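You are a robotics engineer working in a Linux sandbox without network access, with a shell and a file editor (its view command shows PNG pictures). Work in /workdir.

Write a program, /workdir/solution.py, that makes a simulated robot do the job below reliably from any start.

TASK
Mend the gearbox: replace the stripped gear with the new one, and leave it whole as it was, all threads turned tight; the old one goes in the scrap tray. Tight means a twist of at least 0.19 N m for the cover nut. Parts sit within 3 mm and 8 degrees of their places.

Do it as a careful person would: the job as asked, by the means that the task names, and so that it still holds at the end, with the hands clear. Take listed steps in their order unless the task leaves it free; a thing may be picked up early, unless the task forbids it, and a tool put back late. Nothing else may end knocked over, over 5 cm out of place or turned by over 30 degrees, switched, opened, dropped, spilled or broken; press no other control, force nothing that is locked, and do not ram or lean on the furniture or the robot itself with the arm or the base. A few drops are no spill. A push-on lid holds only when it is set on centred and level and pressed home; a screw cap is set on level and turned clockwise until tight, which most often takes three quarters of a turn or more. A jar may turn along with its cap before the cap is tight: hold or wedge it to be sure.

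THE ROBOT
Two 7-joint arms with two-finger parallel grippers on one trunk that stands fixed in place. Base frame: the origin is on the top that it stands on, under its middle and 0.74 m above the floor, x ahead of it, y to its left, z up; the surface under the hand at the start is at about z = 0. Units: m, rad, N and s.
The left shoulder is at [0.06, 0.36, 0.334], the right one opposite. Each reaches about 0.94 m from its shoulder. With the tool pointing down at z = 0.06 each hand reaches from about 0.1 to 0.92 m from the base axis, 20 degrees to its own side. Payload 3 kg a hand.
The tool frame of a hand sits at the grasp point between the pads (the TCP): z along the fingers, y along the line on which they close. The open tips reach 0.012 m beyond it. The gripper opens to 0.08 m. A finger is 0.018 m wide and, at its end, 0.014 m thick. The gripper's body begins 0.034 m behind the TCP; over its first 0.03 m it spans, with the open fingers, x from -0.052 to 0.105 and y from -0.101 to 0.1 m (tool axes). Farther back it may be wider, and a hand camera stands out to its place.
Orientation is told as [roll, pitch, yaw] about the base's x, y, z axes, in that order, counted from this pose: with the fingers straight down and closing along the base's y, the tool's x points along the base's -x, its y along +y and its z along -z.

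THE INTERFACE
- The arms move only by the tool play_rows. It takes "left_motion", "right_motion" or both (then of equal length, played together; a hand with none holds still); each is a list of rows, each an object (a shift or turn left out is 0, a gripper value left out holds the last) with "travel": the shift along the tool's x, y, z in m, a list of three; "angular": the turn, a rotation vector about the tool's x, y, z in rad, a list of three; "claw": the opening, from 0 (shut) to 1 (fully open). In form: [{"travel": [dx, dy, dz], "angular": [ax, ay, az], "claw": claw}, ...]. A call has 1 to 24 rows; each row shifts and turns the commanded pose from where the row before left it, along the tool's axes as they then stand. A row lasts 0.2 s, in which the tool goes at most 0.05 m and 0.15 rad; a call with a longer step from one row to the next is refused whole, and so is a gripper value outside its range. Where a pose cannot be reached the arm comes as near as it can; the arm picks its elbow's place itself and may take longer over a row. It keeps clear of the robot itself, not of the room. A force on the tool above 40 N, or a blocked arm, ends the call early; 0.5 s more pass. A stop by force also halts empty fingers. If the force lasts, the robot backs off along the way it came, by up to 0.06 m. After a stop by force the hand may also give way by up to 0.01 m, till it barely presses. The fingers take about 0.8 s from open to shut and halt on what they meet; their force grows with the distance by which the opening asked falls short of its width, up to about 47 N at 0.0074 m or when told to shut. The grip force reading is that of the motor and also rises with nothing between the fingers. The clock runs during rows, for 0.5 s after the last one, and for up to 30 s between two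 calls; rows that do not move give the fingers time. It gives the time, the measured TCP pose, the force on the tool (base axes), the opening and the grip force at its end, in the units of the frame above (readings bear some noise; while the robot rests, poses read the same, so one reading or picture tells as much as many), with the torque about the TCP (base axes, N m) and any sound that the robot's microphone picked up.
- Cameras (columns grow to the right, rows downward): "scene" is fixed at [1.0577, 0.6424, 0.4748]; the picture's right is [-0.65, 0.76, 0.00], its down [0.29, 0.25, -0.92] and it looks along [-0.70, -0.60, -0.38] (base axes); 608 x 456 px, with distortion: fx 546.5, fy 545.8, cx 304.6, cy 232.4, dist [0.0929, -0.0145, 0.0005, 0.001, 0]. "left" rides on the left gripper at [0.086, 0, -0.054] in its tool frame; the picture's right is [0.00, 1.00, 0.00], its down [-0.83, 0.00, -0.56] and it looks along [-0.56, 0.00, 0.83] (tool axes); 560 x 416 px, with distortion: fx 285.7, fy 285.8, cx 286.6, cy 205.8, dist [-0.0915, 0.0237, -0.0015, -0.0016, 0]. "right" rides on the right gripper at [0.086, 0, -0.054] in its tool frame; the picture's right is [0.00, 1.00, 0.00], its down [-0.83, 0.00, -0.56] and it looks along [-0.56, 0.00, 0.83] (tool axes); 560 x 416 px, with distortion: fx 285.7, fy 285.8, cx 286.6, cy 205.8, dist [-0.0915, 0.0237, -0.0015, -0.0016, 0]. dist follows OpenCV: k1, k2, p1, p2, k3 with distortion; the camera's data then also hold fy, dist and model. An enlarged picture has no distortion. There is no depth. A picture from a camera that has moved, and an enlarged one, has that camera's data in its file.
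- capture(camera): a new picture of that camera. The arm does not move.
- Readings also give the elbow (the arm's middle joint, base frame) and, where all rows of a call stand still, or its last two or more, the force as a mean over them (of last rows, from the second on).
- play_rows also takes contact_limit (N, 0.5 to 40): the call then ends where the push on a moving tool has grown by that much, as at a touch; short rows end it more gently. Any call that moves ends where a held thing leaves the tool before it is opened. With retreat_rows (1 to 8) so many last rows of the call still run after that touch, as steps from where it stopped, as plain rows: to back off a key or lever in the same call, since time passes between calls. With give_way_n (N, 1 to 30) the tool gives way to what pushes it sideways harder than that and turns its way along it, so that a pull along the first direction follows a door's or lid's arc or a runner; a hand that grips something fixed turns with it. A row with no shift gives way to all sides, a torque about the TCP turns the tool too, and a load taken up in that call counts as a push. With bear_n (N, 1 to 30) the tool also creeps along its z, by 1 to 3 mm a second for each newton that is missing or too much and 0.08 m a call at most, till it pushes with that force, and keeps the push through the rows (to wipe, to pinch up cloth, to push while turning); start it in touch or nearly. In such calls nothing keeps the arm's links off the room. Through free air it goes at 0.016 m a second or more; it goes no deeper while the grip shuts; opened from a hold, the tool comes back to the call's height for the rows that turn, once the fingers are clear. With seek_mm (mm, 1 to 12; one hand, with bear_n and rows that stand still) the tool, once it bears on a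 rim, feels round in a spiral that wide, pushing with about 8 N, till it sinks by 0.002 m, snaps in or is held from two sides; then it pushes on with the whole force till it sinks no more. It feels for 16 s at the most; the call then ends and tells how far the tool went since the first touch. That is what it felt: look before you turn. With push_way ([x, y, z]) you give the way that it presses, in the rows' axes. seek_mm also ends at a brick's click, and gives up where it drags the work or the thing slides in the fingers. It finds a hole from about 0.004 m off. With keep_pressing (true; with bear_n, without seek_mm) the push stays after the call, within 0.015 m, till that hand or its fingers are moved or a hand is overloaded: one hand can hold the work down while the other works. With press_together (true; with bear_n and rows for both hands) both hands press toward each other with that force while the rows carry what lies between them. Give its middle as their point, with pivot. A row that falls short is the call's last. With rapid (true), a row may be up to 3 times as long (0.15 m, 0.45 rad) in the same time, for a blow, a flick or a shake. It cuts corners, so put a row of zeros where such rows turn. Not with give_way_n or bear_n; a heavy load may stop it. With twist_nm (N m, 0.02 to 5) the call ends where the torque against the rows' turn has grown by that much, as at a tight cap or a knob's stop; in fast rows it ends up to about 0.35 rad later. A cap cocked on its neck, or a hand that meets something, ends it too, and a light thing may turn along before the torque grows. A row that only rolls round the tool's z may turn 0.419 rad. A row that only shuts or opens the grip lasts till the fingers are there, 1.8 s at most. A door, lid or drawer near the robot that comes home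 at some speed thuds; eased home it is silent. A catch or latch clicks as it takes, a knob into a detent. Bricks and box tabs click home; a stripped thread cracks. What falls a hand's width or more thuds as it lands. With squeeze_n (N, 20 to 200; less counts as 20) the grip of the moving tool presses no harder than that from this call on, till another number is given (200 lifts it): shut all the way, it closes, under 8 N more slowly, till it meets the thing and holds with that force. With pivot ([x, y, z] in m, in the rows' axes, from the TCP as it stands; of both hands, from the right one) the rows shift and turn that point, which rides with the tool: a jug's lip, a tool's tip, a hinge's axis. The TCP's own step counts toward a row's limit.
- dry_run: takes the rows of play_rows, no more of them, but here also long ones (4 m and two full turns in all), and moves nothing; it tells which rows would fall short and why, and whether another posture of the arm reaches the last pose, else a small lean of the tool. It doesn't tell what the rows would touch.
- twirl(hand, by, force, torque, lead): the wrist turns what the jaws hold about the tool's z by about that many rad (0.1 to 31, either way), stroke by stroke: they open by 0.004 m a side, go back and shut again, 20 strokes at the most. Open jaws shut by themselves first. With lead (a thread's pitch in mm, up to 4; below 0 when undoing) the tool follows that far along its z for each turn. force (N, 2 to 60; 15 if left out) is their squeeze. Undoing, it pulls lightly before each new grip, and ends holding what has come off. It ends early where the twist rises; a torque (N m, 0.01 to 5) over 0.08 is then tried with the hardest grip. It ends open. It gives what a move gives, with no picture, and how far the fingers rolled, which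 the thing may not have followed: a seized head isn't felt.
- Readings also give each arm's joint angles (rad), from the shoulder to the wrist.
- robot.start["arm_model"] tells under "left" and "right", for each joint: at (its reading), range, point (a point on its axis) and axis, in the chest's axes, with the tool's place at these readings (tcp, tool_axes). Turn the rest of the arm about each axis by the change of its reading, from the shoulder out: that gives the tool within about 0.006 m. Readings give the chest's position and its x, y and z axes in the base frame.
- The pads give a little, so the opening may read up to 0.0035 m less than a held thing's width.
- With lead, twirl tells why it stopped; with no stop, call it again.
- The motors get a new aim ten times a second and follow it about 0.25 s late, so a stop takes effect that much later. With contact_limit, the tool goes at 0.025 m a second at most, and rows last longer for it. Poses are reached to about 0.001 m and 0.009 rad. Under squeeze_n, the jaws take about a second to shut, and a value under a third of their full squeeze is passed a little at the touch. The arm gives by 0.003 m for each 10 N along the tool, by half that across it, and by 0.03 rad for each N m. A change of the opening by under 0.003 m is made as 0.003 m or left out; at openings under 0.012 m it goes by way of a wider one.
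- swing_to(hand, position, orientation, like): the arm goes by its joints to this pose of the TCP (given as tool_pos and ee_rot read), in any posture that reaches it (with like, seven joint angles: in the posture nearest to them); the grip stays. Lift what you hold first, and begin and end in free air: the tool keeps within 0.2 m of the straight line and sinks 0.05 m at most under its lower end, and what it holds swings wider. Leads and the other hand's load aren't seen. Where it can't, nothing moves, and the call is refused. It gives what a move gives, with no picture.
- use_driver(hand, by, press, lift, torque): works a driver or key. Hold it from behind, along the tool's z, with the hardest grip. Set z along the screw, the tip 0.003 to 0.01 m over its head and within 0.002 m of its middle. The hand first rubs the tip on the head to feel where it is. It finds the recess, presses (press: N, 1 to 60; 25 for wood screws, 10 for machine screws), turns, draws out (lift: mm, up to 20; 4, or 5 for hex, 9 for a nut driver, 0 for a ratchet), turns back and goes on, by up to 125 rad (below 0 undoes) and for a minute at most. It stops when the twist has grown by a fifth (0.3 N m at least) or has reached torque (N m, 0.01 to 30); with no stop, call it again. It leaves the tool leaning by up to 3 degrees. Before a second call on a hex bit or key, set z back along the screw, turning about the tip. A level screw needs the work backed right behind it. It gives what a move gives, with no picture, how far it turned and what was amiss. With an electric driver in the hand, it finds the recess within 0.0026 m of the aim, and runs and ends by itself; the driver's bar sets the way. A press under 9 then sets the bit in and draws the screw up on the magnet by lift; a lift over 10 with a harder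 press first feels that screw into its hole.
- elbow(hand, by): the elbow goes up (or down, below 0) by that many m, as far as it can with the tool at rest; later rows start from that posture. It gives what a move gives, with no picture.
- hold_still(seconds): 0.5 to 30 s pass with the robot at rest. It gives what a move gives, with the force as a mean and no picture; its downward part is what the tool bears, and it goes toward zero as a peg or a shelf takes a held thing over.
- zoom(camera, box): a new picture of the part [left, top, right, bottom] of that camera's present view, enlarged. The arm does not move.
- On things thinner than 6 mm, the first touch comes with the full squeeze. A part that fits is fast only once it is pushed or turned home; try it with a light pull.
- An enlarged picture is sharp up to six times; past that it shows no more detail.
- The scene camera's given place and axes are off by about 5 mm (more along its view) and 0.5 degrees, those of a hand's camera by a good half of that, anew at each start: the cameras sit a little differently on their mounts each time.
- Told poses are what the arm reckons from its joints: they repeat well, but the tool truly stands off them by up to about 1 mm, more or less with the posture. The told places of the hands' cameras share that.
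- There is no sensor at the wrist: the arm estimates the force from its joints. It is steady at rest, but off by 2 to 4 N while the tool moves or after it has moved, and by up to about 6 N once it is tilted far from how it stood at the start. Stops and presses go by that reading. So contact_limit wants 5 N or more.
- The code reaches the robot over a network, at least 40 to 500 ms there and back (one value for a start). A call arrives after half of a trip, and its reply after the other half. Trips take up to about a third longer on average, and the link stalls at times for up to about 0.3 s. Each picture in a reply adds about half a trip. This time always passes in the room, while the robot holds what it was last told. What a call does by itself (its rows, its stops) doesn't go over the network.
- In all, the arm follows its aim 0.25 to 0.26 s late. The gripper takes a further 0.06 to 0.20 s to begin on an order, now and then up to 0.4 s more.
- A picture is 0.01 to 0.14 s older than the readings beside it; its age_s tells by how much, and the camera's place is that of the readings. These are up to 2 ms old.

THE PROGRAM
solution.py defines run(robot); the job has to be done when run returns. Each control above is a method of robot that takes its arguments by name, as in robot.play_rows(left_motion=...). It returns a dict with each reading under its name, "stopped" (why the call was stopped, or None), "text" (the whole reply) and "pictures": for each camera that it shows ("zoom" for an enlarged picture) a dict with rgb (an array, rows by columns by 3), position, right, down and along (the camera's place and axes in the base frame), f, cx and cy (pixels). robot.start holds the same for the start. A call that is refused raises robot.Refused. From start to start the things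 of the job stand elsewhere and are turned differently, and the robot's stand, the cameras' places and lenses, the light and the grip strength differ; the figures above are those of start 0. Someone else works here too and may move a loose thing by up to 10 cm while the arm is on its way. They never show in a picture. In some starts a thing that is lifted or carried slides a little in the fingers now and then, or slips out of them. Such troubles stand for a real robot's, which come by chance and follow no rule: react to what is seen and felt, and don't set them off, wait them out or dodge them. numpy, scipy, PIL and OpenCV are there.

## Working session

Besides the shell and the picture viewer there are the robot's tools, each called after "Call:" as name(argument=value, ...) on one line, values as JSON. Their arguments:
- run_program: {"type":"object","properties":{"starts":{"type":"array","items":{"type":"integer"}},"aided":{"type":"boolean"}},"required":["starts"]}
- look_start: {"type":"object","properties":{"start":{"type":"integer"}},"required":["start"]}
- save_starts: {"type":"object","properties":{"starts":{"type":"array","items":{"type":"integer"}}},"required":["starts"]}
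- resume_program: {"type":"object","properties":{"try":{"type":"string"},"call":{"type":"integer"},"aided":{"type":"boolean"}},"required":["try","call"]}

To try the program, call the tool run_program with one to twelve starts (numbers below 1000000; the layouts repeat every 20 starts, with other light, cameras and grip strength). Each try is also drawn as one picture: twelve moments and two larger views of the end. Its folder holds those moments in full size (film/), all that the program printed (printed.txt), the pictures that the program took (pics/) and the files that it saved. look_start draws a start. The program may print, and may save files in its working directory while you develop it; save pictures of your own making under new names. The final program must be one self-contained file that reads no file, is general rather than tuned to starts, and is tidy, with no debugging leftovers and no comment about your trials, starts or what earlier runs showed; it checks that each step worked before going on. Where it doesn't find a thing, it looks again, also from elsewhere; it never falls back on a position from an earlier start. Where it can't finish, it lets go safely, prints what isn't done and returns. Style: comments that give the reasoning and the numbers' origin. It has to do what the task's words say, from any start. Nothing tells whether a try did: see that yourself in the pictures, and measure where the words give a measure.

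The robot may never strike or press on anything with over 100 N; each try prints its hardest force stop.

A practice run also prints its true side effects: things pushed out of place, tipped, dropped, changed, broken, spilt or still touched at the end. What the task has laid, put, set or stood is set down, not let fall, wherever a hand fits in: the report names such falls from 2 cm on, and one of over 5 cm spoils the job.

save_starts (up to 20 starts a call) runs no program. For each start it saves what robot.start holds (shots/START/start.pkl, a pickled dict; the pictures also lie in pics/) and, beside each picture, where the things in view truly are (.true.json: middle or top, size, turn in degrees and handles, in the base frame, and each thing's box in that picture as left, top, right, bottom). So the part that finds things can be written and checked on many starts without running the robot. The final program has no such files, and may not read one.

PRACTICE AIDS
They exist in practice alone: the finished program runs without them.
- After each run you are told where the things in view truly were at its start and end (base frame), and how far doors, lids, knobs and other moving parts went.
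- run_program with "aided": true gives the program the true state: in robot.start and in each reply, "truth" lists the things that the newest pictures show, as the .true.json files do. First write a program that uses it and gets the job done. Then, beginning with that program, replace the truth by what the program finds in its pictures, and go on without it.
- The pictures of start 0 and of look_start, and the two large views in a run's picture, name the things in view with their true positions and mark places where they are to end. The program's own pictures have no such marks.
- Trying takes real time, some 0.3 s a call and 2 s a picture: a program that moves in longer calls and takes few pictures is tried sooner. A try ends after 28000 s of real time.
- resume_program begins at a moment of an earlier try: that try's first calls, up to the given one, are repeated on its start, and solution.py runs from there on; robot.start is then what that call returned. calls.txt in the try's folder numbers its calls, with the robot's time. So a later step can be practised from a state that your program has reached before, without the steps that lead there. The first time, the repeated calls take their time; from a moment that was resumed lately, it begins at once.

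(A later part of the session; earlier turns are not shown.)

View /workdir/pics/m0.png

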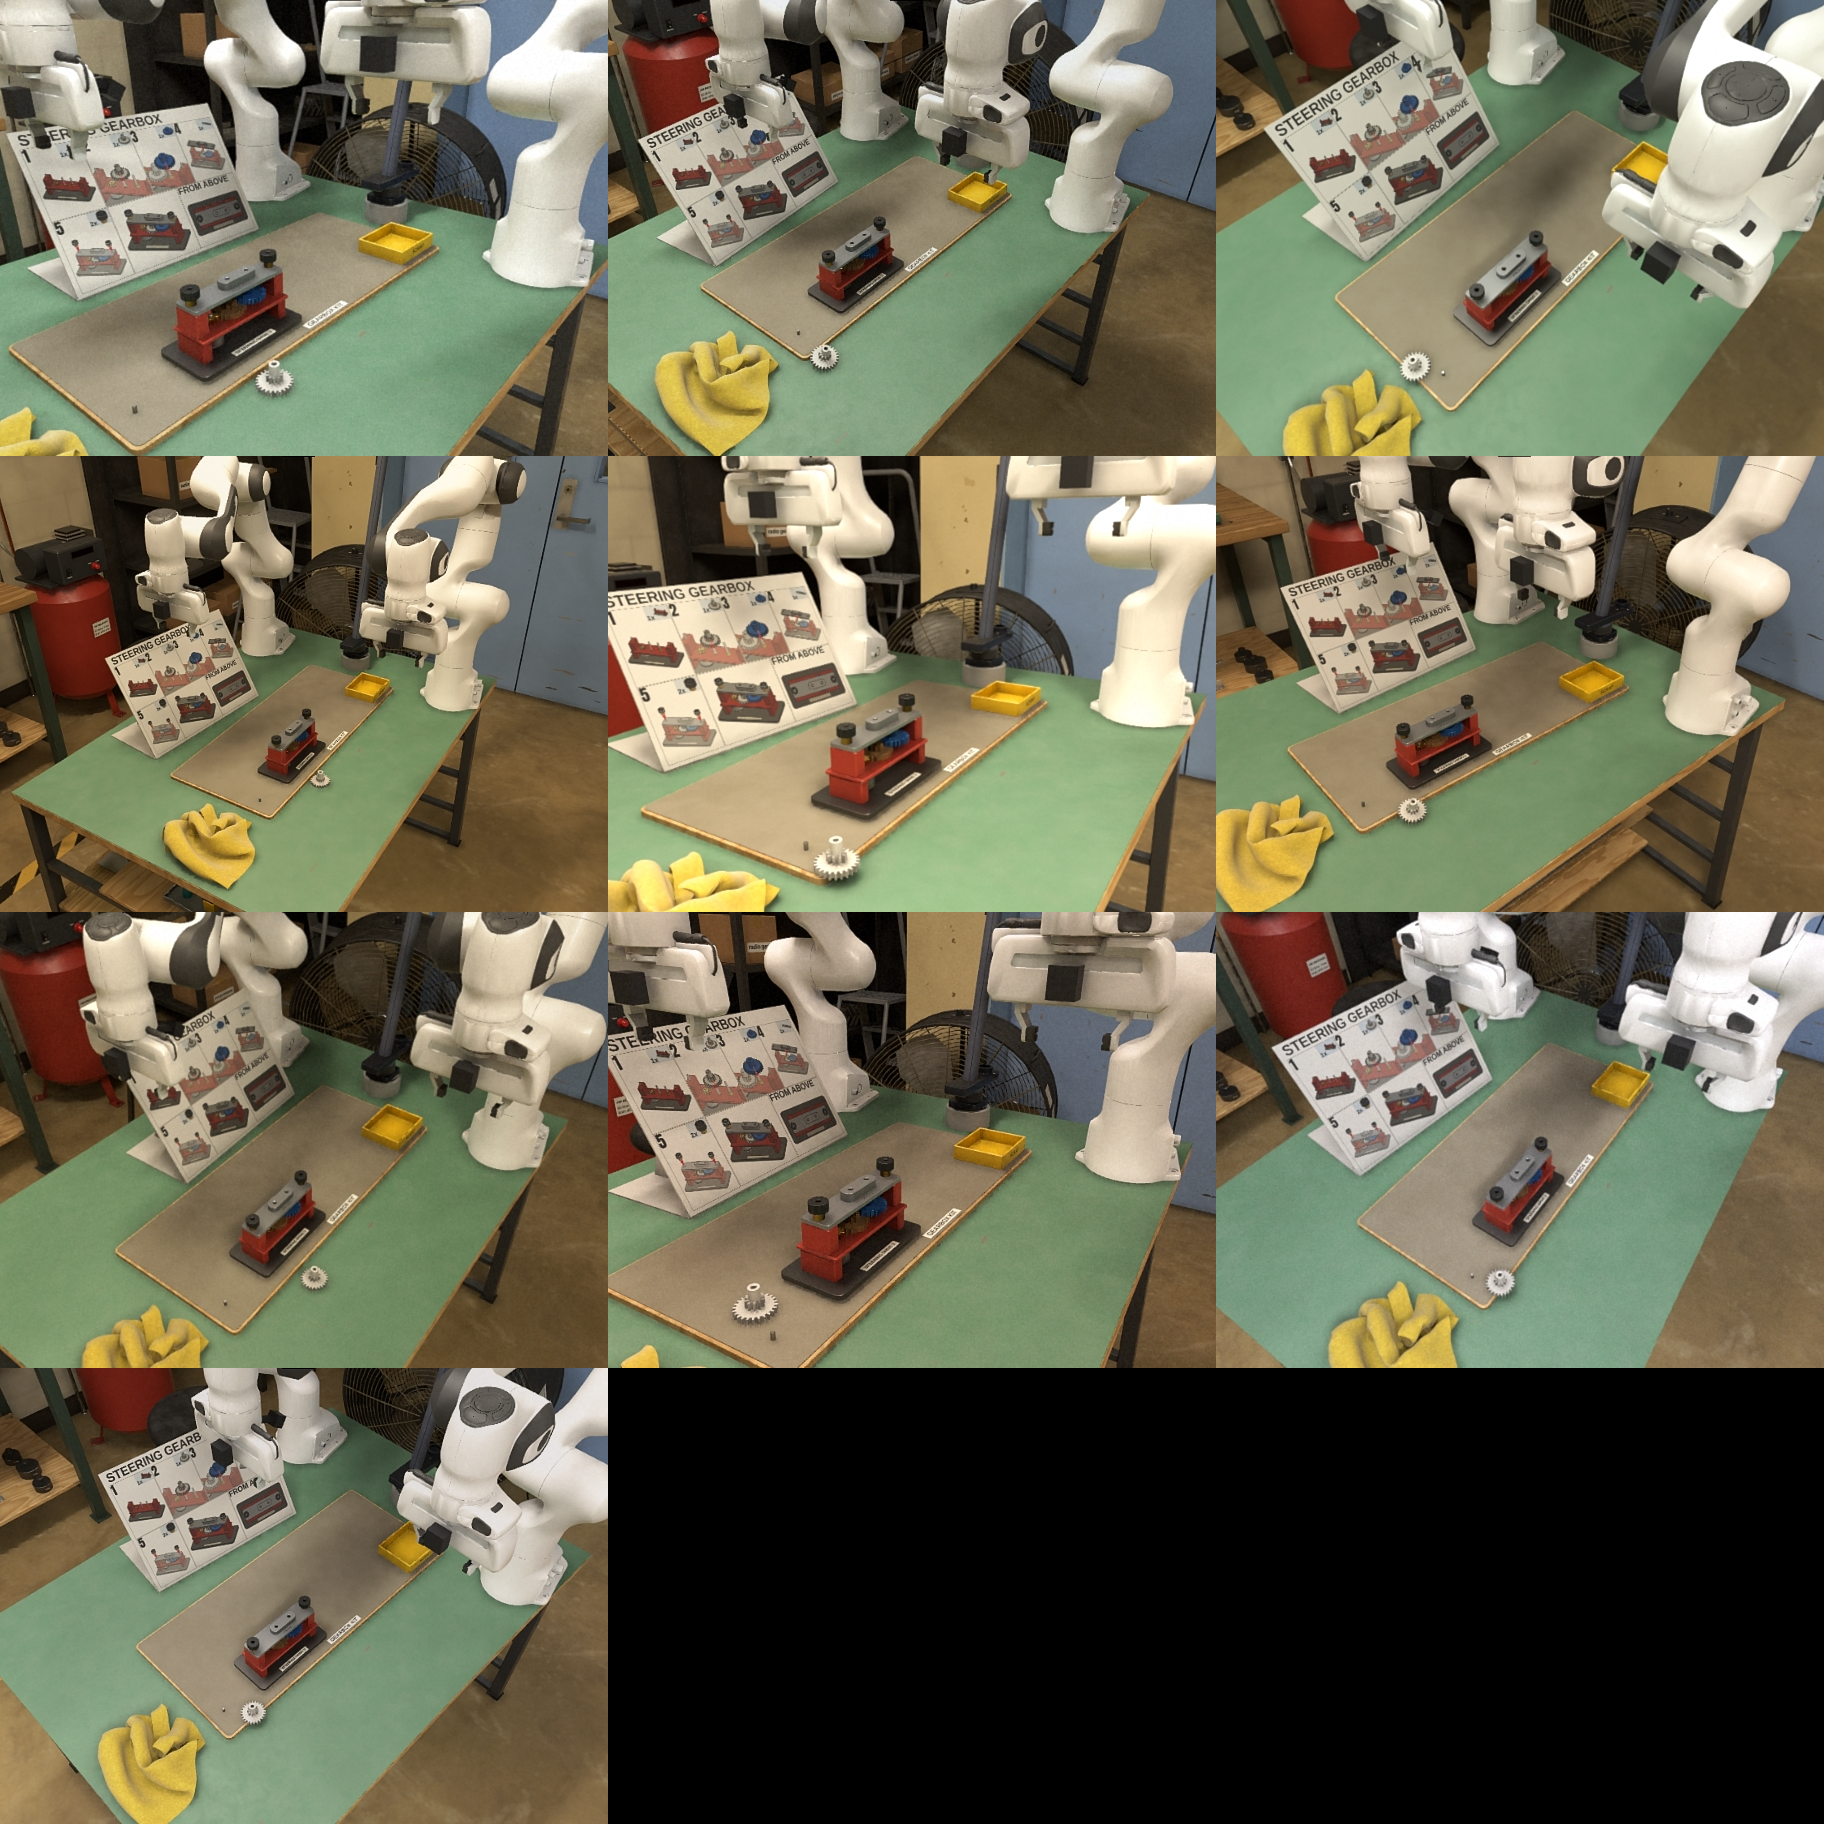

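View /workdir/pics/m1.png

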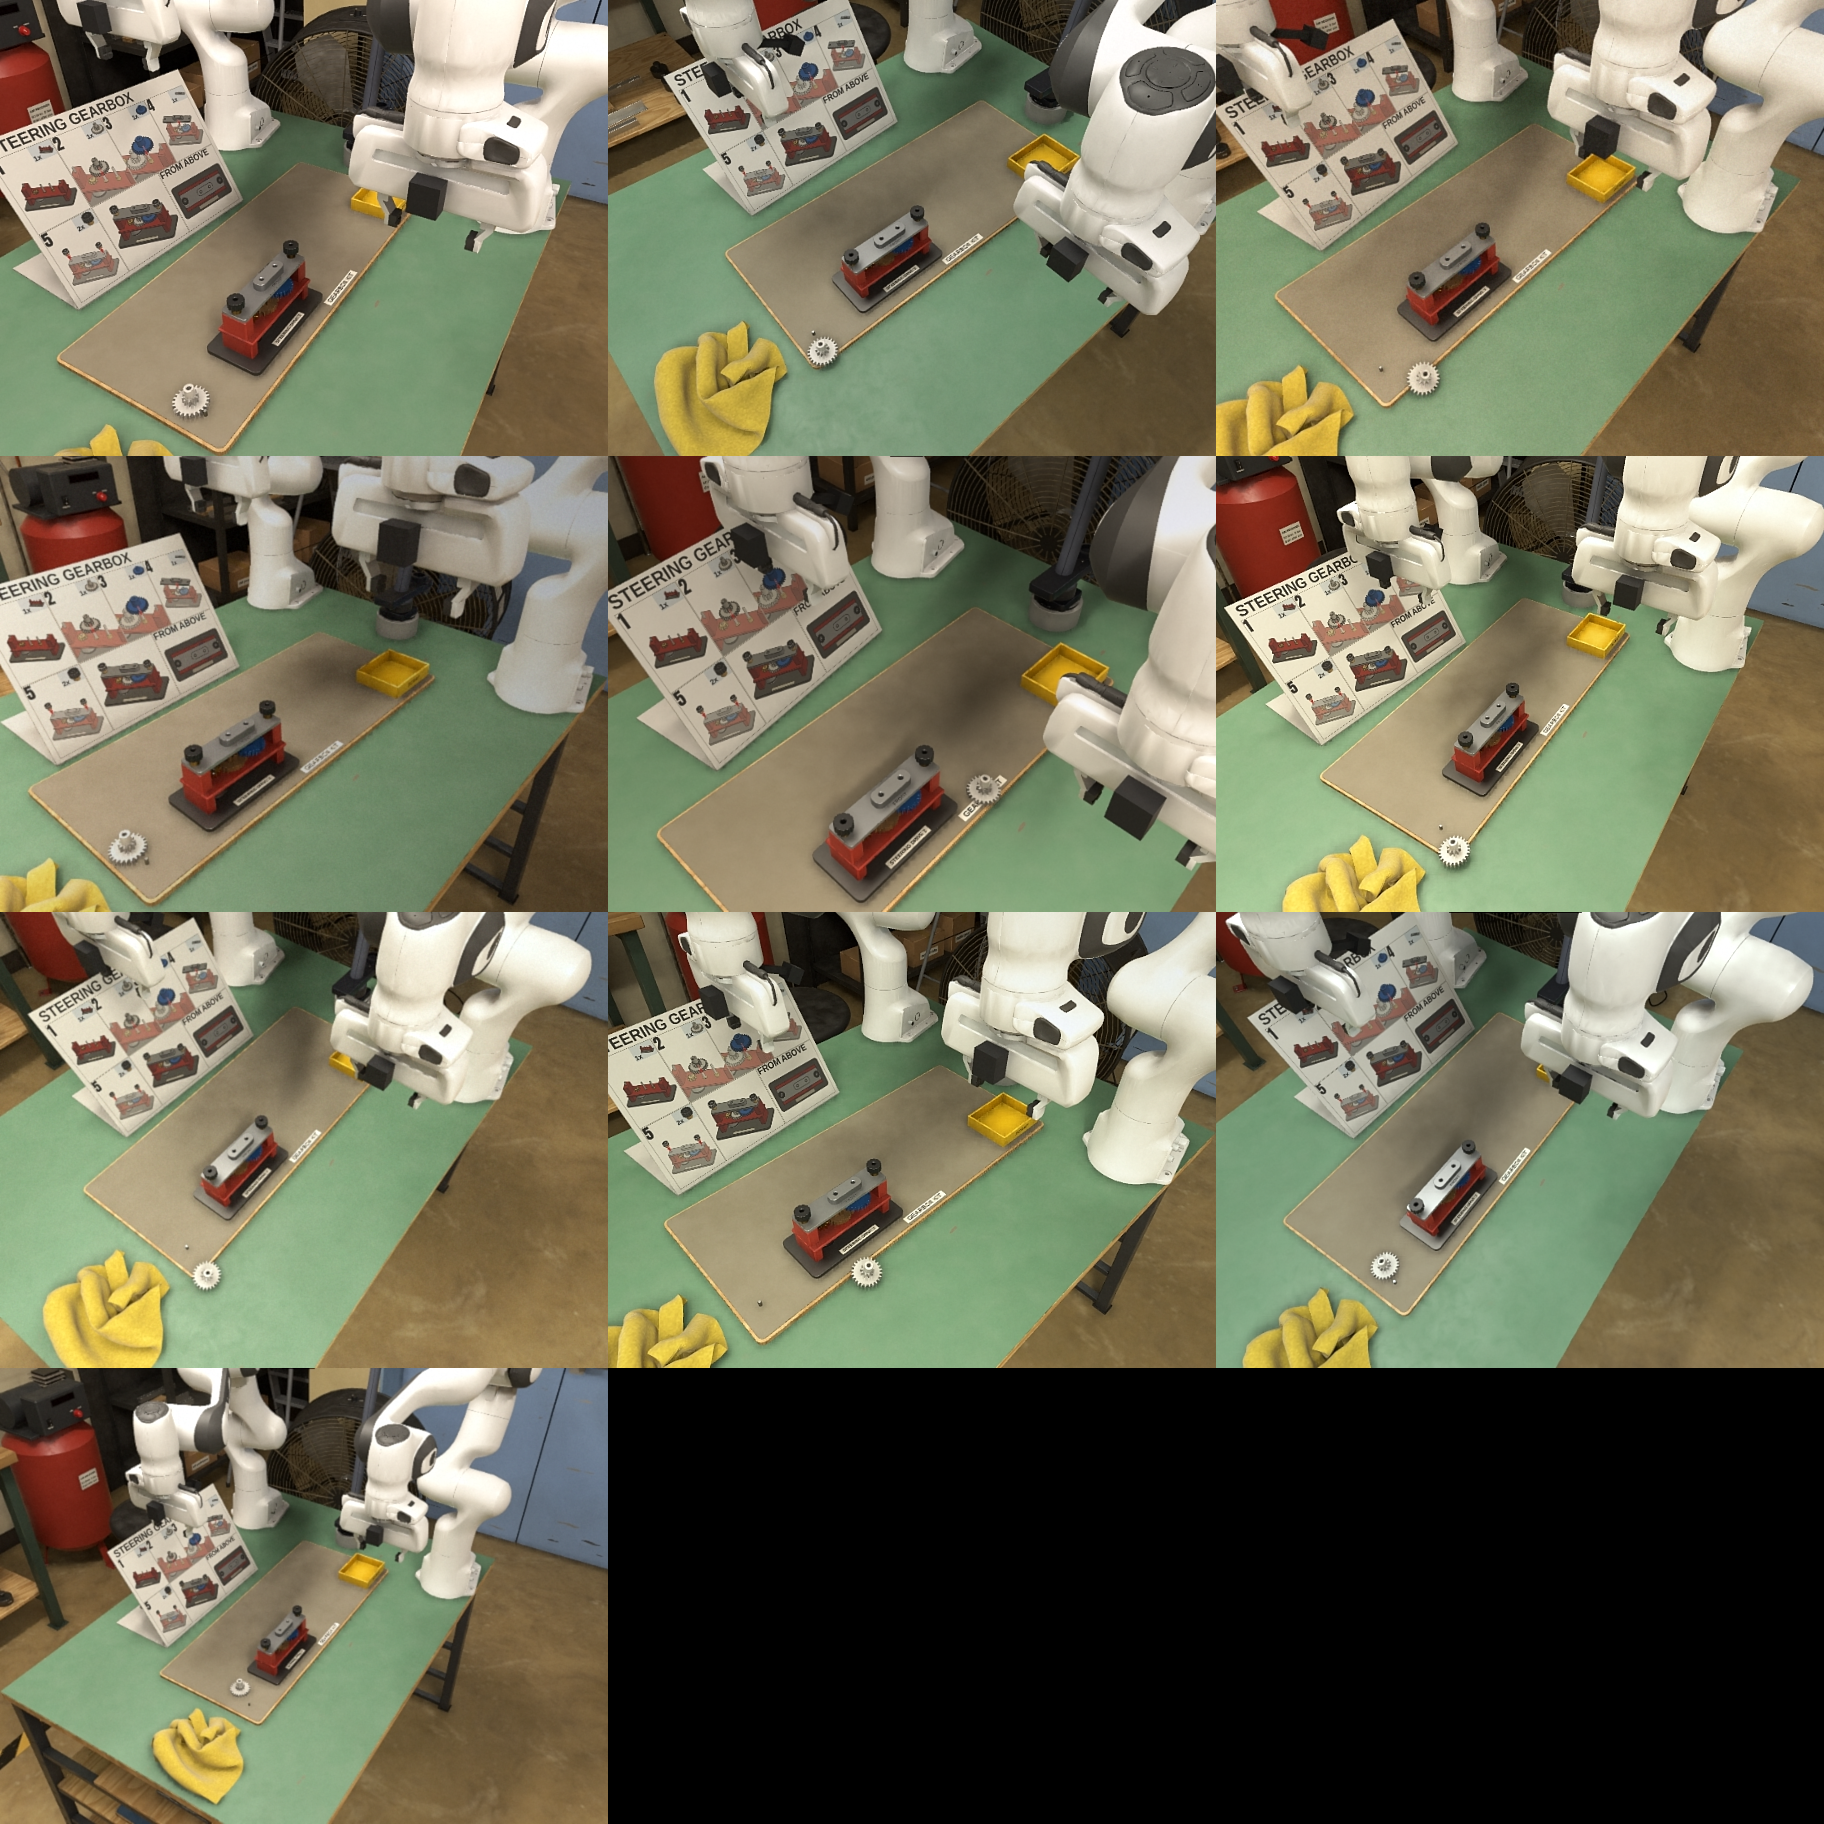

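```bash
cd /workdir; mkdir -p dev; cat > dev/lib.py <<'E'
import numpy as np, cv2, math, time
from scipy.spatial.transform import Rotation as Rot
R0 = np.diag([-1.0, 1.0, -1.0])
def rot_of(rpy): return Rot.from_euler('xyz', rpy).as_matrix() @ R0
def rpy_of(R): return Rot.from_matrix(R @ R0.T).as_euler('xyz')
class Arm:
    def __init__(s, robot, side='left'):
        s.r=robot; s.side=side; s.last=robot.start; s.sync()
    def sync(s):
        s.p=np.array(s.last[s.side+'_tool_pos'],float); s.R=rot_of(s.last[s.side+'_ee_rot'])
    def take(s,rep,tag=''):
        s.last=rep
        k=s.side
        print(tag,'t',rep['clock'],'pos',rep[k+'_tool_pos'],'rot',rep[k+'_ee_rot'],'F',rep[k+'_force'],'T',rep[k+'_wrist_torque'],'w',rep[k+'_gripper_width'],'gf',rep[k+'_gripper_force'],'stop',rep['stopped'])
        return rep
    def rows(s,p,R,step=0.04,astep=0.14,claw=None):
        d=np.array(p)-s.p; rv=Rot.from_matrix(s.R.T@R).as_rotvec()
        n=max(1,int(math.ceil(max(np.linalg.norm(d)/step,np.linalg.norm(rv)/astep))))
        rows=[];Rc=s.R.copy()
        for i in range(n):
            row={'travel':(Rc.T@d/n).tolist(),'angular':(rv/n).tolist()}
            if claw is not None: row['claw']=claw
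            rows.append(row); Rc=Rc@Rot.from_rotvec(rv/n).as_matrix()
        return rows
    def go(s,p,R=None,step=0.04,astep=0.14,claw=None,**kw):
        R=s.R if R is None else R
        rows=s.rows(p,R,step,astep,claw)
        for i in range(0,len(rows),24):
            rep=s.take(s.r.play_rows(**{s.side+'_motion':rows[i:i+24]},**kw),'go')
            if rep['stopped']: s.sync(); return rep
        s.p=np.array(p,float); s.R=R
        return rep
def save(pic,name):
    cv2.imwrite(name+'.png',pic['rgb'][:,:,::-1])
E
cat > dev/e1.py <<'E'
def run(robot):
    a=Arm(robot); b=Arm(robot,'right')
    r=robot.zoom(camera='scene',box=[0,100,270,310]); print(r['text']); print({k:v for k,v in r['pictures']['zoom'].items() if k!='rgb'}, r['pictures']['zoom']['rgb'].shape)
    r=robot.zoom(camera='scene',box=[150,240,310,400])
    r=b.go([0.5,-0.25,0.45]); print(r['text']); print(r['pictures'].keys())
    r=robot.zoom(camera='scene',box=[0,100,270,310])
    # look at the gearbox from the side
    r=a.go([0.59,0.2,0.22],rot_of([0,0,-np.pi/2])); print(r['text']); print(r['pictures'].keys())
    r=robot.capture(camera='left')
    r=a.go([0.59,0.17,0.15],rot_of([0,0,-np.pi/2]))
    r=robot.capture(camera='left')
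    r=a.go([0.59,0.23,0.11],rot_of([0,-0.5,-np.pi/2]))
    r=robot.capture(camera='left')
    r=robot.zoom(camera='left',box=[140,60,420,270]);print({k:v for k,v in r['pictures']['zoom'].items() if k!='rgb'}, r['pictures']['zoom']['rgb'].shape)
    r=a.go([0.55,0.0,0.25],rot_of([0,-0.5,-np.pi/2]))
    r=robot.capture(camera='left')
    r=a.go([0.59,0.113,0.25],rot_of([0,0,0]))
    r=a.go([0.59,0.113,0.17],rot_of([0,0,0]))
    r=robot.capture(camera='left')
E
cat dev/lib.py dev/e1.py > solution.py
```

```text
(no output)
```

Call:
run_program(starts=[0], aided=true)

```text
start 0: the program ran to its end; ended at 16 s after 16 calls; force stops 0; side effects: none; picture: runs/002_start0/film.png
truly, at the start (base frame, m): new gear middle [0.621, 0.221, 0.017], turned -67.0 degrees; output gear middle [0.563, 0.113, 0.083], turned -180.0 degrees; gearbox cover middle [0.59, 0.113, 0.106], turned -180.0 degrees; cover nut middle [0.664, 0.113, 0.114], turned -180.0 degrees; cover nut middle [0.516, 0.113, 0.114], turned -180.0 degrees; stripped gear middle [0.599, 0.111, 0.078], turned -180.0 degrees; scrap tray top [0.16, 0.125, 0.015], turned -180.0 degrees; gearbox leaflet middle [0.459, -0.274, 0.133], turned 179.0 degrees; gearbox frame middle [0.59, 0.113, 0.062], turned -180.0 degrees; gearbox kit board middle [0.45, 0.03, 0.011], turned -180.0 degrees; duster middle [0.939, 0.107, 0.017], its own corners [[0.971, 0.078, 0.001], [0.849, 0.043, 0.004], [0.849, 0.072, 0.001], [0.983, 0.212, 0.002]], 33% lying open
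truly, at the end (base frame, m): new gear middle [0.621, 0.221, 0.017], turned -67.0 degrees; output gear middle [0.563, 0.113, 0.083], turned -180.0 degrees; gearbox cover middle [0.59, 0.113, 0.106], turned -180.0 degrees; cover nut middle [0.664, 0.113, 0.114], turned -180.0 degrees; cover nut middle [0.516, 0.113, 0.114], turned -180.0 degrees; stripped gear middle [0.599, 0.111, 0.078], turned -180.0 degrees; scrap tray top [0.16, 0.125, 0.015], turned -180.0 degrees; gearbox frame middle [0.59, 0.113, 0.062], turned -180.0 degrees; gearbox kit board middle [0.45, 0.03, 0.011], turned -180.0 degrees; gearbox leaflet middle [0.459, -0.274, 0.133], turned 179.0 degrees; duster middle [0.939, 0.107, 0.017], its own corners [[0.971, 0.078, 0.001], [0.849, 0.043, 0.004], [0.849, 0.072, 0.001], [0.983, 0.212, 0.002]], 33% lying open
torque: [0.12, 0.04, 0.11]
left_gripper_width: 0.08
left_gripper_force: 0.1
left_joint angles: [0.098, -0.389, 0.051, 2.417, 0.021, 1.115, 0.136]
left_elbow: [0.016, 0.3601, 0.658]
right_tool_pos: [0.5001, -0.2502, 0.4497]
right_ee_rot: [0.0, -0.002, 0.0]
right_force: [0.1, 0.4, -1.5]
right_wrist_torque: [-0.18, -0.01, -0.02]
right_gripper_width: 0.08
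right_gripper_force: 0.0
right_joint angles: [0.274, -0.339, -0.024, 2.129, -0.009, 1.351, 0.251]
right_elbow: [0.0341, -0.3691, 0.659]
right joints allow a turn about the tool's z of: [1.92, -4.887]
chest position: [-0.0002, 0.0, 0.334]
chest axes: [[1.0, -0.0002, 0.0], [0.0002, 1.0, 0.0], [0.0, 0.0, 1.0]]
dict_keys([])
go t 6.0 pos [0.5903, 0.1999, 0.2194] rot [-0.005, -0.001, -1.572] F [-0.1, -0.5, 0.7] T [0.15, 0.01, 0.14] w 0.08 gf 0.1 stop None
clock: 6.0
left_tool_pos: [0.5903, 0.1999, 0.2194]
left_ee_rot: [-0.005, -0.001, -1.572]
left_force: [-0.1, -0.5, 0.7]
left_wrist_torque: [0.15, 0.01, 0.14]
left_gripper_width: 0.08
left_gripper_force: 0.1
left_joint angles: [0.239, 0.162, 0.056, 2.173, -0.009, 0.812, -1.274]
left_elbow: [0.187, 0.3241, 0.633]
right_tool_pos: [0.5001, -0.2502, 0.4497]
right_ee_rot: [0.0, 0.0, 0.0]
right_force: [0.0, 0.4, -1.5]
right_wrist_torque: [-0.19, -0.03, -0.03]
right_gripper_width: 0.08
right_gripper_force: 0.1
right_joint angles: [0.272, -0.339, -0.024, 2.129, -0.009, 1.353, 0.251]
right_elbow: [0.0341, -0.3691, 0.659]
left joints allow a turn about the tool's z of: [2.443, -3.316]
chest position: [-0.0001, 0.0, 0.334]
chest axes: [[1.0, 0.0, 0.0], [0.0, 1.0, 0.0], [0.0, 0.0, 1.0]]
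dict_keys([])
go t 7.3 pos [0.5901, 0.17, 0.1496] rot [-0.004, -0.002, -1.569] F [0.0, 1.3, 1.8] T [-0.08, 0.05, 0.11] w 0.08 gf 0.1 stop None
go t 8.9 pos [0.5904, 0.2294, 0.1097] rot [0.002, -0.501, -1.578] F [0.8, -1.5, 0.3] T [0.32, 0.17, 0.04] w 0.08 gf 0.1 stop None
{'position': array([0.5913, 0.3301, 0.1152]), 'right': array([ 1.0e+00, -3.7e-03,  3.0e-04]), 'down': array([-0.0019, -0.4567,  0.8896]), 'along': array([-0.0032, -0.8896, -0.4567]), 'f': 542.4, 'cx': 292.4, 'cy': 288.1, 'age_s': 0.024} (414, 560, 3)
go t 11.4 pos [0.55, -0.0001, 0.2497] rot [0.0, -0.494, -1.574] F [1.1, -0.4, -1.1] T [0.05, 0.18, 0.17] w 0.08 gf 0.0 stop None
go t 14.6 pos [0.5898, 0.113, 0.2492] rot [0.0, -0.004, 0.003] F [0.9, -1.5, 0.0] T [0.25, -0.01, -0.1] w 0.08 gf 0.0 stop None
go t 15.7 pos [0.5905, 0.1128, 0.1697] rot [0.002, 0.0, 0.0] F [2.1, -0.2, 0.7] T [-0.01, 0.21, 0.14] w 0.08 gf 0.2 stop None
```

```bash
cd /workdir; ls -R runs/002_start0; cat runs/002_start0/calls.txt; head -50 runs/002_start0/printed.txt
```

```text
runs/002_start0:
calls.txt
film
film.png
pics
printed.txt
solution.py

runs/002_start0/film:
00_0s.png
01_0s.png
02_6s.png
03_6s.png
04_6s.png
05_6s.png
06_11s.png
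07_11s.png
08_11s.png
09_11s.png
10_16s.png
11_16s.png

runs/002_start0/pics:
000_left.json
000_left.png
000_right.json
000_right.png
000_scene.json
000_scene.png
001_zoom.json
001_zoom.png
002_zoom.json
002_zoom.png
004_zoom.json
004_zoom.png
007_left.json
007_left.png
009_left.json
009_left.png
011_left.json
011_left.png
012_zoom.json
012_zoom.png
015_left.json
015_left.png
018_left.json
018_left.png
1 0.1 s zoom
2 0.3 s zoom
3 2.8 s play_rows
4 2.9 s zoom
5 6.0 s play_rows
6 6.2 s capture
7 7.3 s play_rows
8 7.4 s capture
9 8.9 s play_rows
10 9.1 s capture
11 9.3 s zoom
12 11.4 s play_rows
13 11.5 s capture
14 14.6 s play_rows
15 15.7 s play_rows
16 15.8 s capture
2.17 times; it has an f, cx and cy of its own
{'position': array([1.0577, 0.6424, 0.4748]), 'right': array([-0.6477,  0.7619,  0.    ]), 'down': array([ 0.2924,  0.2485, -0.9234]), 'along': array([-0.7036, -0.5981, -0.3838]), 'f': 1185.8, 'cx': 663.7, 'cy': 286.1, 'age_s': 0.04} (454, 608, 3)
go t 2.8 pos [0.5001, -0.2502, 0.4497] rot [0.0, -0.002, 0.0] F [0.1, 0.4, -1.5] T [-0.18, -0.01, -0.02] w 0.08 gf 0.0 stop None
clock: 2.8
left_tool_pos: [0.4804, 0.2952, 0.3553]
left_ee_rot: [0.0, 0.0, 0.002]
left_force: [0.4, -0.3, 0.3]
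left_wrist_torque: [0.12, 0.04, 0.11]
left_gripper_width: 0.08
left_gripper_force: 0.1
left_joint angles: [0.098, -0.389, 0.051, 2.417, 0.021, 1.115, 0.136]
left_elbow: [0.016, 0.3601, 0.658]
right_tool_pos: [0.5001, -0.2502, 0.4497]
right_ee_rot: [0.0, -0.002, 0.0]
right_force: [0.1, 0.4, -1.5]
right_wrist_torque: [-0.18, -0.01, -0.02]
right_gripper_width: 0.08
right_gripper_force: 0.0
right_joint angles: [0.274, -0.339, -0.024, 2.129, -0.009, 1.351, 0.251]
right_elbow: [0.0341, -0.3691, 0.659]
right joints allow a turn about the tool's z of: [1.92, -4.887]
chest position: [-0.0002, 0.0, 0.334]
chest axes: [[1.0, -0.0002, 0.0], [0.0002, 1.0, 0.0], [0.0, 0.0, 1.0]]
dict_keys([])
go t 6.0 pos [0.5903, 0.1999, 0.2194] rot [-0.005, -0.001, -1.572] F [-0.1, -0.5, 0.7] T [0.15, 0.01, 0.14] w 0.08 gf 0.1 stop None
clock: 6.0
left_tool_pos: [0.5903, 0.1999, 0.2194]
left_ee_rot: [-0.005, -0.001, -1.572]
left_force: [-0.1, -0.5, 0.7]
left_wrist_torque: [0.15, 0.01, 0.14]
left_gripper_width: 0.08
left_gripper_force: 0.1
left_joint angles: [0.239, 0.162, 0.056, 2.173, -0.009, 0.812, -1.274]
left_elbow: [0.187, 0.3241, 0.633]
right_tool_pos: [0.5001, -0.2502, 0.4497]
right_ee_rot: [0.0, 0.0, 0.0]
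right_force: [0.0, 0.4, -1.5]
right_wrist_torque: [-0.19, -0.03, -0.03]
right_gripper_width: 0.08
right_gripper_force: 0.1
right_joint angles: [0.272, -0.339, -0.024, 2.129, -0.009, 1.353, 0.251]
right_elbow: [0.0341, -0.3691, 0.659]
left joints allow a turn about the tool's z of: [2.443, -3.316]
chest position: [-0.0001, 0.0, 0.334]
chest axes: [[1.0, 0.0, 0.0], [0.0, 1.0, 0.0], [0.0, 0.0, 1.0]]
dict_keys([])
go t 7.3 pos [0.5901, 0.17, 0.1496] rot [-0.004, -0.002, -1.569] F [0.0, 1.3, 1.8] T [-0.08, 0.05, 0.11] w 0.08 gf 0.1 stop None
go t 8.9 pos [0.5904, 0.2294, 0.1097] rot [0.002, -0.501, -1.578] F [0.8, -1.5, 0.3] T [0.32, 0.17, 0.04] w 0.08 gf 0.1 stop None
{'position': array([0.5913, 0.3301, 0.1152]), 'right': array([ 1.0e+00, -3.7e-03,  3.0e-04]), 'down': array([-0.0019, -0.4567,  0.8896]), 'along': array([-0.0032, -0.8896, -0.4567]), 'f': 542.4, 'cx': 292.4, 'cy': 288.1, 'age_s': 0.024} (414, 560, 3)
go t 11.4 pos [0.55, -0.0001, 0.2497] rot [0.0, -0.494, -1.574] F [1.1, -0.4, -1.1] T [0.05, 0.18, 0.17] w 0.08 gf 0.0 stop None
```

```bash
cd /workdir; cat > dev/mont.py <<'E'
import sys
from PIL import Image, ImageDraw
def mont(files,out,cols=3,scale=1.0,crop=None):
    ims=[Image.open(f).convert('RGB') for f in files]
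    if crop: ims=[i.crop(crop) for i in ims]
    ims=[i.resize((int(i.width*scale),int(i.height*scale)),Image.LANCZOS) for i in ims]
    w=max(i.width for i in ims);h=max(i.height for i in ims)
    W=Image.new('RGB',(w*cols,h*((len(ims)+cols-1)//cols)))
    for k,(i,f) in enumerate(zip(ims,files)):
        ImageDraw.Draw(i).text((3,3),'/'.join(f.split('/')[-3:]),fill=(255,255,0))
        W.paste(i,((k%cols)*w,(k//cols)*h))
    W.save(out)
if __name__=='__main__':
    mont(sys.argv[4:],sys.argv[1],int(sys.argv[2]),float(sys.argv[3]))
E
P=runs/002_start0/pics; python3 dev/mont.py pics/a.png 2 1.5 $P/004_zoom.png $P/002_zoom.png;  python3 dev/mont.py pics/b.png 3 1.1 $P/007_left.png $P/009_left.png $P/011_left.png $P/012_zoom.png $P/015_left.png $P/018_left.png
```

```text
(no output)
```

View /workdir/pics/a.png

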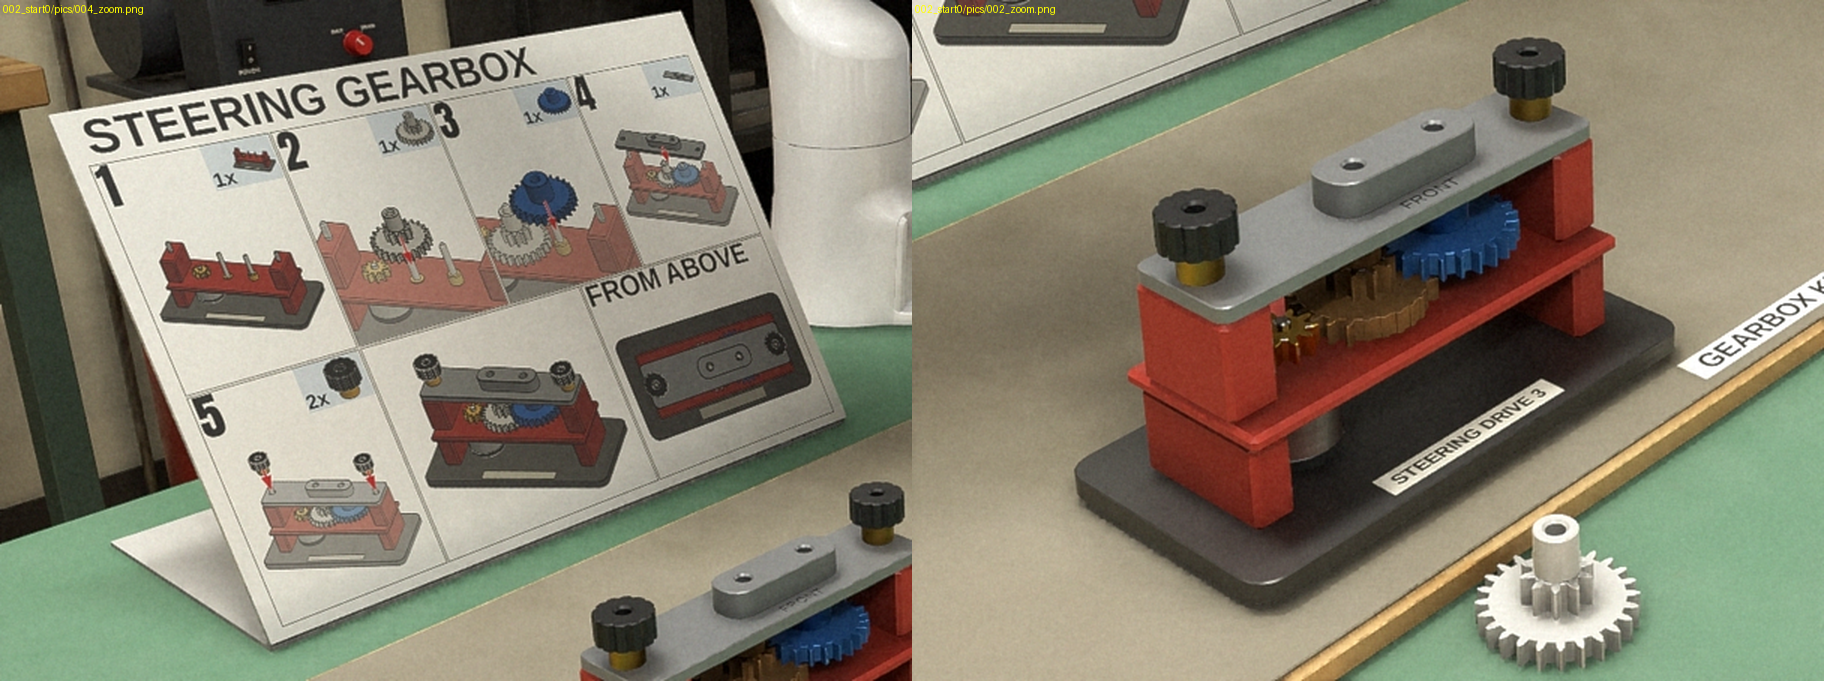

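View /workdir/pics/b.png

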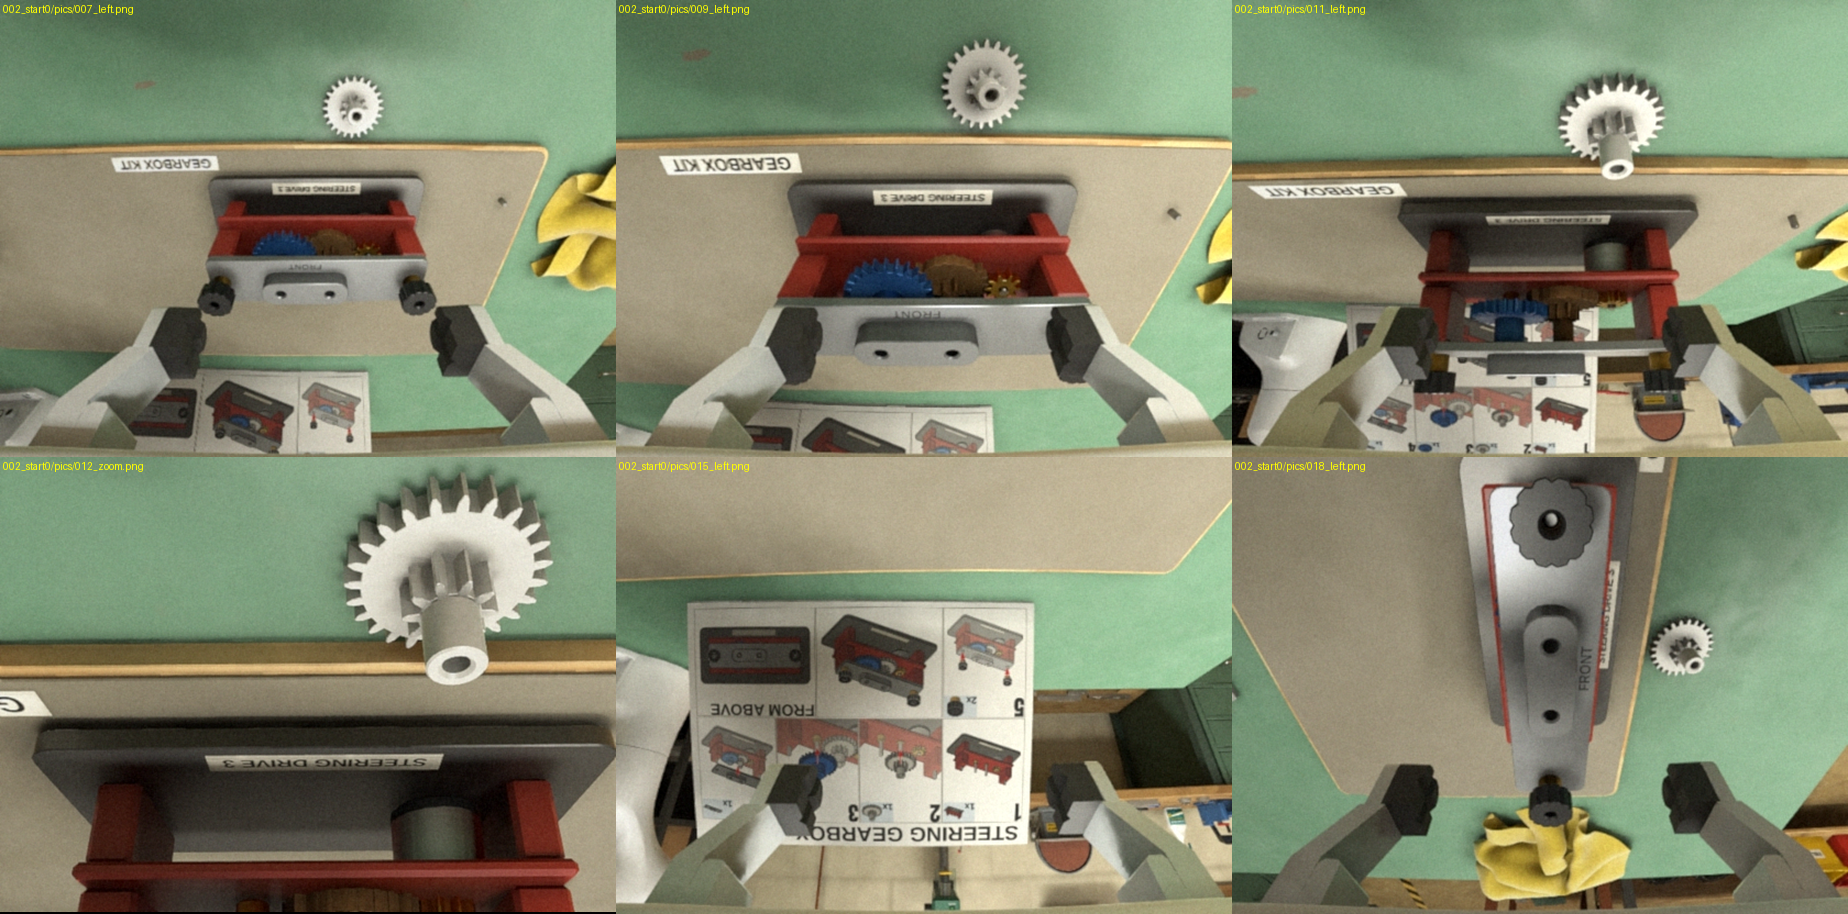

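```bash
cd /workdir; cat >> dev/lib.py <<'E'
def truth(robot,cam='scene',names=None):
    r=robot.capture(camera=cam)
    t=r.get('truth')
    if isinstance(t,dict): t=t.get('things',t)
    for x in t:
        if x['name'] in ('duster','gearbox leaflet','gearbox kit board'): continue
        if names and x['name'] not in names: continue
        print('    ',x['name'],x.get('centre',x.get('top')),x.get('yaw'),x.get('tilt'),x.get('foot_top_z'),{k:v for k,v in x.items() if k not in ('name','centre','top','yaw','tilt','foot_top_z','box','size')})
    return t
def extra(rep):
    keys=('clock','left_','right_','chest')
    print('   >>',[l for l in rep['text'].split('\n') if not l.startswith(keys)],[k for k in rep if not k.startswith(keys)])
def grip(a,claw,n=1,**kw):
    return a.take(a.r.play_rows(**{a.side+'_motion':[{'claw':claw}]*n},**kw),'grip')
def project(pic,P):
    d=np.array(P)-pic['position']
    x=d@pic['right']/(d@pic['along']); y=d@pic['down']/(d@pic['along'])
    if 'dist' in pic:
        k=pic['dist']; r2=x*x+y*y; g=1+k[0]*r2+k[1]*r2*r2
        x,y=x*g+2*k[2]*x*y+k[3]*(r2+2*x*x), y*g+k[2]*(r2+2*y*y)+2*k[3]*x*y
    return np.array([pic['cx']+pic['f']*x,pic['cy']+pic.get('fy',pic['f'])*y])
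def szoom(robot,P,half=50):
    u,v=project(robot.start['pictures']['scene'],P)
    return robot.zoom(camera='scene',box=[int(u-half*4/3),int(v-half),int(u+half*4/3),int(v+half)])
E
cat > dev/e2.py <<'E'
def run(robot):
    a=Arm(robot); b=Arm(robot,'right')
    b.go([0.45,-0.25,0.45])
    a.go([0.516,0.113,0.17],rot_of([0,0,0]),claw=0.5)
    robot.capture(camera='left')
    a.go([0.516,0.113,0.121],step=0.01)
    robot.capture(camera='left')
    szoom(robot,[0.516,0.113,0.12],40)
    r=grip(a,0,squeeze_n=30); extra(r)
    robot.capture(camera='left')
    truth(robot,names=['cover nut','gearbox frame'])
    for i in range(6):
        r=a.take(robot.twirl(hand='left',by=-3.14,force=30,lead=-1.25),'twirl'); extra(r)
        truth(robot,names=['cover nut','gearbox frame'])
        if r['left_gripper_width']<0.027: break
    szoom(robot,[0.516,0.113,0.12],40)
    robot.capture(camera='left')
E
cat dev/lib.py dev/e2.py > solution.py
```

```text
(no output)
```

Call:
run_program(starts=[0], aided=true)

```text
start 0: the program ran to its end; ended at 176 s after 23 calls; force stops 0; side effects: none; picture: runs/003_start0/film.png
truly, at the start (base frame, m): new gear middle [0.621, 0.221, 0.017], turned -67.0 degrees; output gear middle [0.563, 0.113, 0.083], turned -180.0 degrees; gearbox cover middle [0.59, 0.113, 0.106], turned -180.0 degrees; cover nut middle [0.664, 0.113, 0.114], turned -180.0 degrees; cover nut middle [0.516, 0.113, 0.114], turned -180.0 degrees; stripped gear middle [0.599, 0.111, 0.078], turned -180.0 degrees; scrap tray top [0.16, 0.125, 0.015], turned -180.0 degrees; gearbox leaflet middle [0.459, -0.274, 0.133], turned 179.0 degrees; gearbox frame middle [0.59, 0.113, 0.062], turned -180.0 degrees; gearbox kit board middle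 [0.45, 0.03, 0.011], turned -180.0 degrees; duster middle [0.939, 0.107, 0.017], its own corners [[0.971, 0.078, 0.001], [0.849, 0.043, 0.004], [0.849, 0.072, 0.001], [0.983, 0.212, 0.002]], 33% lying open
truly, at the end (base frame, m): new gear middle [0.621, 0.221, 0.017], turned -67.0 degrees; output gear middle [0.563, 0.113, 0.083], turned -180.0 degrees; gearbox cover middle [0.59, 0.113, 0.106], turned -180.0 degrees; cover nut middle [0.664, 0.113, 0.114], turned -180.0 degrees; cover nut middle [0.516, 0.113, 0.117], turned 180.0 degrees; stripped gear middle [0.599, 0.111, 0.078], turned -180.0 degrees; scrap tray top [0.16, 0.125, 0.015], turned -180.0 degrees; gearbox frame middle [0.59, 0.113, 0.062], turned -180.0 degrees; gearbox kit board middle [0.45, 0.03, 0.011], turned -180.0 degrees; gearbox leaflet middle [0.459, -0.274, 0.133], turned 179.0 degrees; scrap tray middle [0.16, 0.125, 0.025], turned -180.0 degrees; duster middle [0.939, 0.107, 0.017], its own corners [[0.971, 0.078, 0.001], [0.849, 0.043, 0.004], [0.849, 0.072, 0.001], [0.983, 0.212, 0.002]], 33% lying open
142', 'strokes: 2'] ['stopped', 'text', 'fingers rolled', 'strokes', 'truth', 'pictures']
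     cover nut [0.664, 0.113, 0.114] -180.0 0 [0.102, 0.126] {}
     cover nut [0.516, 0.113, 0.114] -1.0 0 [0.102, 0.126] {}
     gearbox frame [0.59, 0.113, 0.062] -180.0 0 [0.011, 0.112] {}
twirl t 57.8 pos [0.5161, 0.1137, 0.1229] rot [0.0, -0.002, 1.051] F [0.3, 0.3, 0.6] T [0.12, 0.07, 0.07] w 0.0384 gf 0.0 stop None
   >> ['fingers rolled: -3.142', 'strokes: 3'] ['stopped', 'text', 'fingers rolled', 'strokes', 'truth', 'pictures']
     cover nut [0.664, 0.113, 0.114] -180.0 0 [0.102, 0.126] {}
     cover nut [0.516, 0.113, 0.115] 180.0 0 [0.103, 0.127] {}
     gearbox frame [0.59, 0.113, 0.062] -180.0 0 [0.011, 0.112] {}
twirl t 87.5 pos [0.5161, 0.1136, 0.124] rot [-0.002, -0.002, 1.052] F [1.1, 0.1, 1.7] T [0.15, 0.18, 0.11] w 0.0384 gf 0.0 stop None
   >> ['fingers rolled: -3.142', 'strokes: 3'] ['stopped', 'text', 'fingers rolled', 'strokes', 'truth', 'pictures']
     cover nut [0.664, 0.113, 0.114] -180.0 0 [0.102, 0.126] {}
     cover nut [0.516, 0.113, 0.115] 0.0 0 [0.103, 0.127] {}
     gearbox frame [0.59, 0.113, 0.062] -180.0 0 [0.011, 0.112] {}
twirl t 116.9 pos [0.5162, 0.1136, 0.1258] rot [0.0, -0.004, 1.054] F [1.2, 0.0, 0.5] T [0.06, 0.24, 0.08] w 0.0386 gf 0.0 stop None
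   >> ['fingers rolled: -3.142', 'strokes: 3'] ['stopped', 'text', 'fingers rolled', 'strokes', 'truth', 'pictures']
     cover nut [0.664, 0.113, 0.114] -180.0 0 [0.102, 0.126] {}
     cover nut [0.516, 0.113, 0.116] 180.0 0 [0.104, 0.128] {}
     gearbox frame [0.59, 0.113, 0.062] -180.0 0 [0.011, 0.112] {}
twirl t 146.6 pos [0.5162, 0.1136, 0.1276] rot [0.0, -0.002, 1.06] F [1.3, -0.5, 0.6] T [0.28, 0.26, 0.08] w 0.0386 gf 0.0 stop None
   >> ['fingers rolled: -3.142', 'strokes: 3'] ['stopped', 'text', 'fingers rolled', 'strokes', 'truth', 'pictures']
     cover nut [0.664, 0.113, 0.114] -180.0 0 [0.102, 0.126] {}
     cover nut [0.516, 0.113, 0.116] 0.0 0 [0.104, 0.128] {}
     gearbox frame [0.59, 0.113, 0.062] 180.0 0 [0.011, 0.112] {}
twirl t 175.0 pos [0.5164, 0.114, 0.1281] rot [0.002, -0.005, 1.061] F [-0.1, -1.2, 0.3] T [0.26, 0.0, 0.05] w 0.0386 gf 0.1 stop None
   >> ['fingers rolled: -3.142', 'strokes: 3'] ['stopped', 'text', 'fingers rolled', 'strokes', 'truth', 'pictures']
     cover nut [0.664, 0.113, 0.114] -180.0 0 [0.102, 0.126] {}
     cover nut [0.516, 0.113, 0.117] 180.0 0 [0.105, 0.129] {}
     gearbox frame [0.59, 0.113, 0.062] -180.0 0 [0.011, 0.112] {}
```

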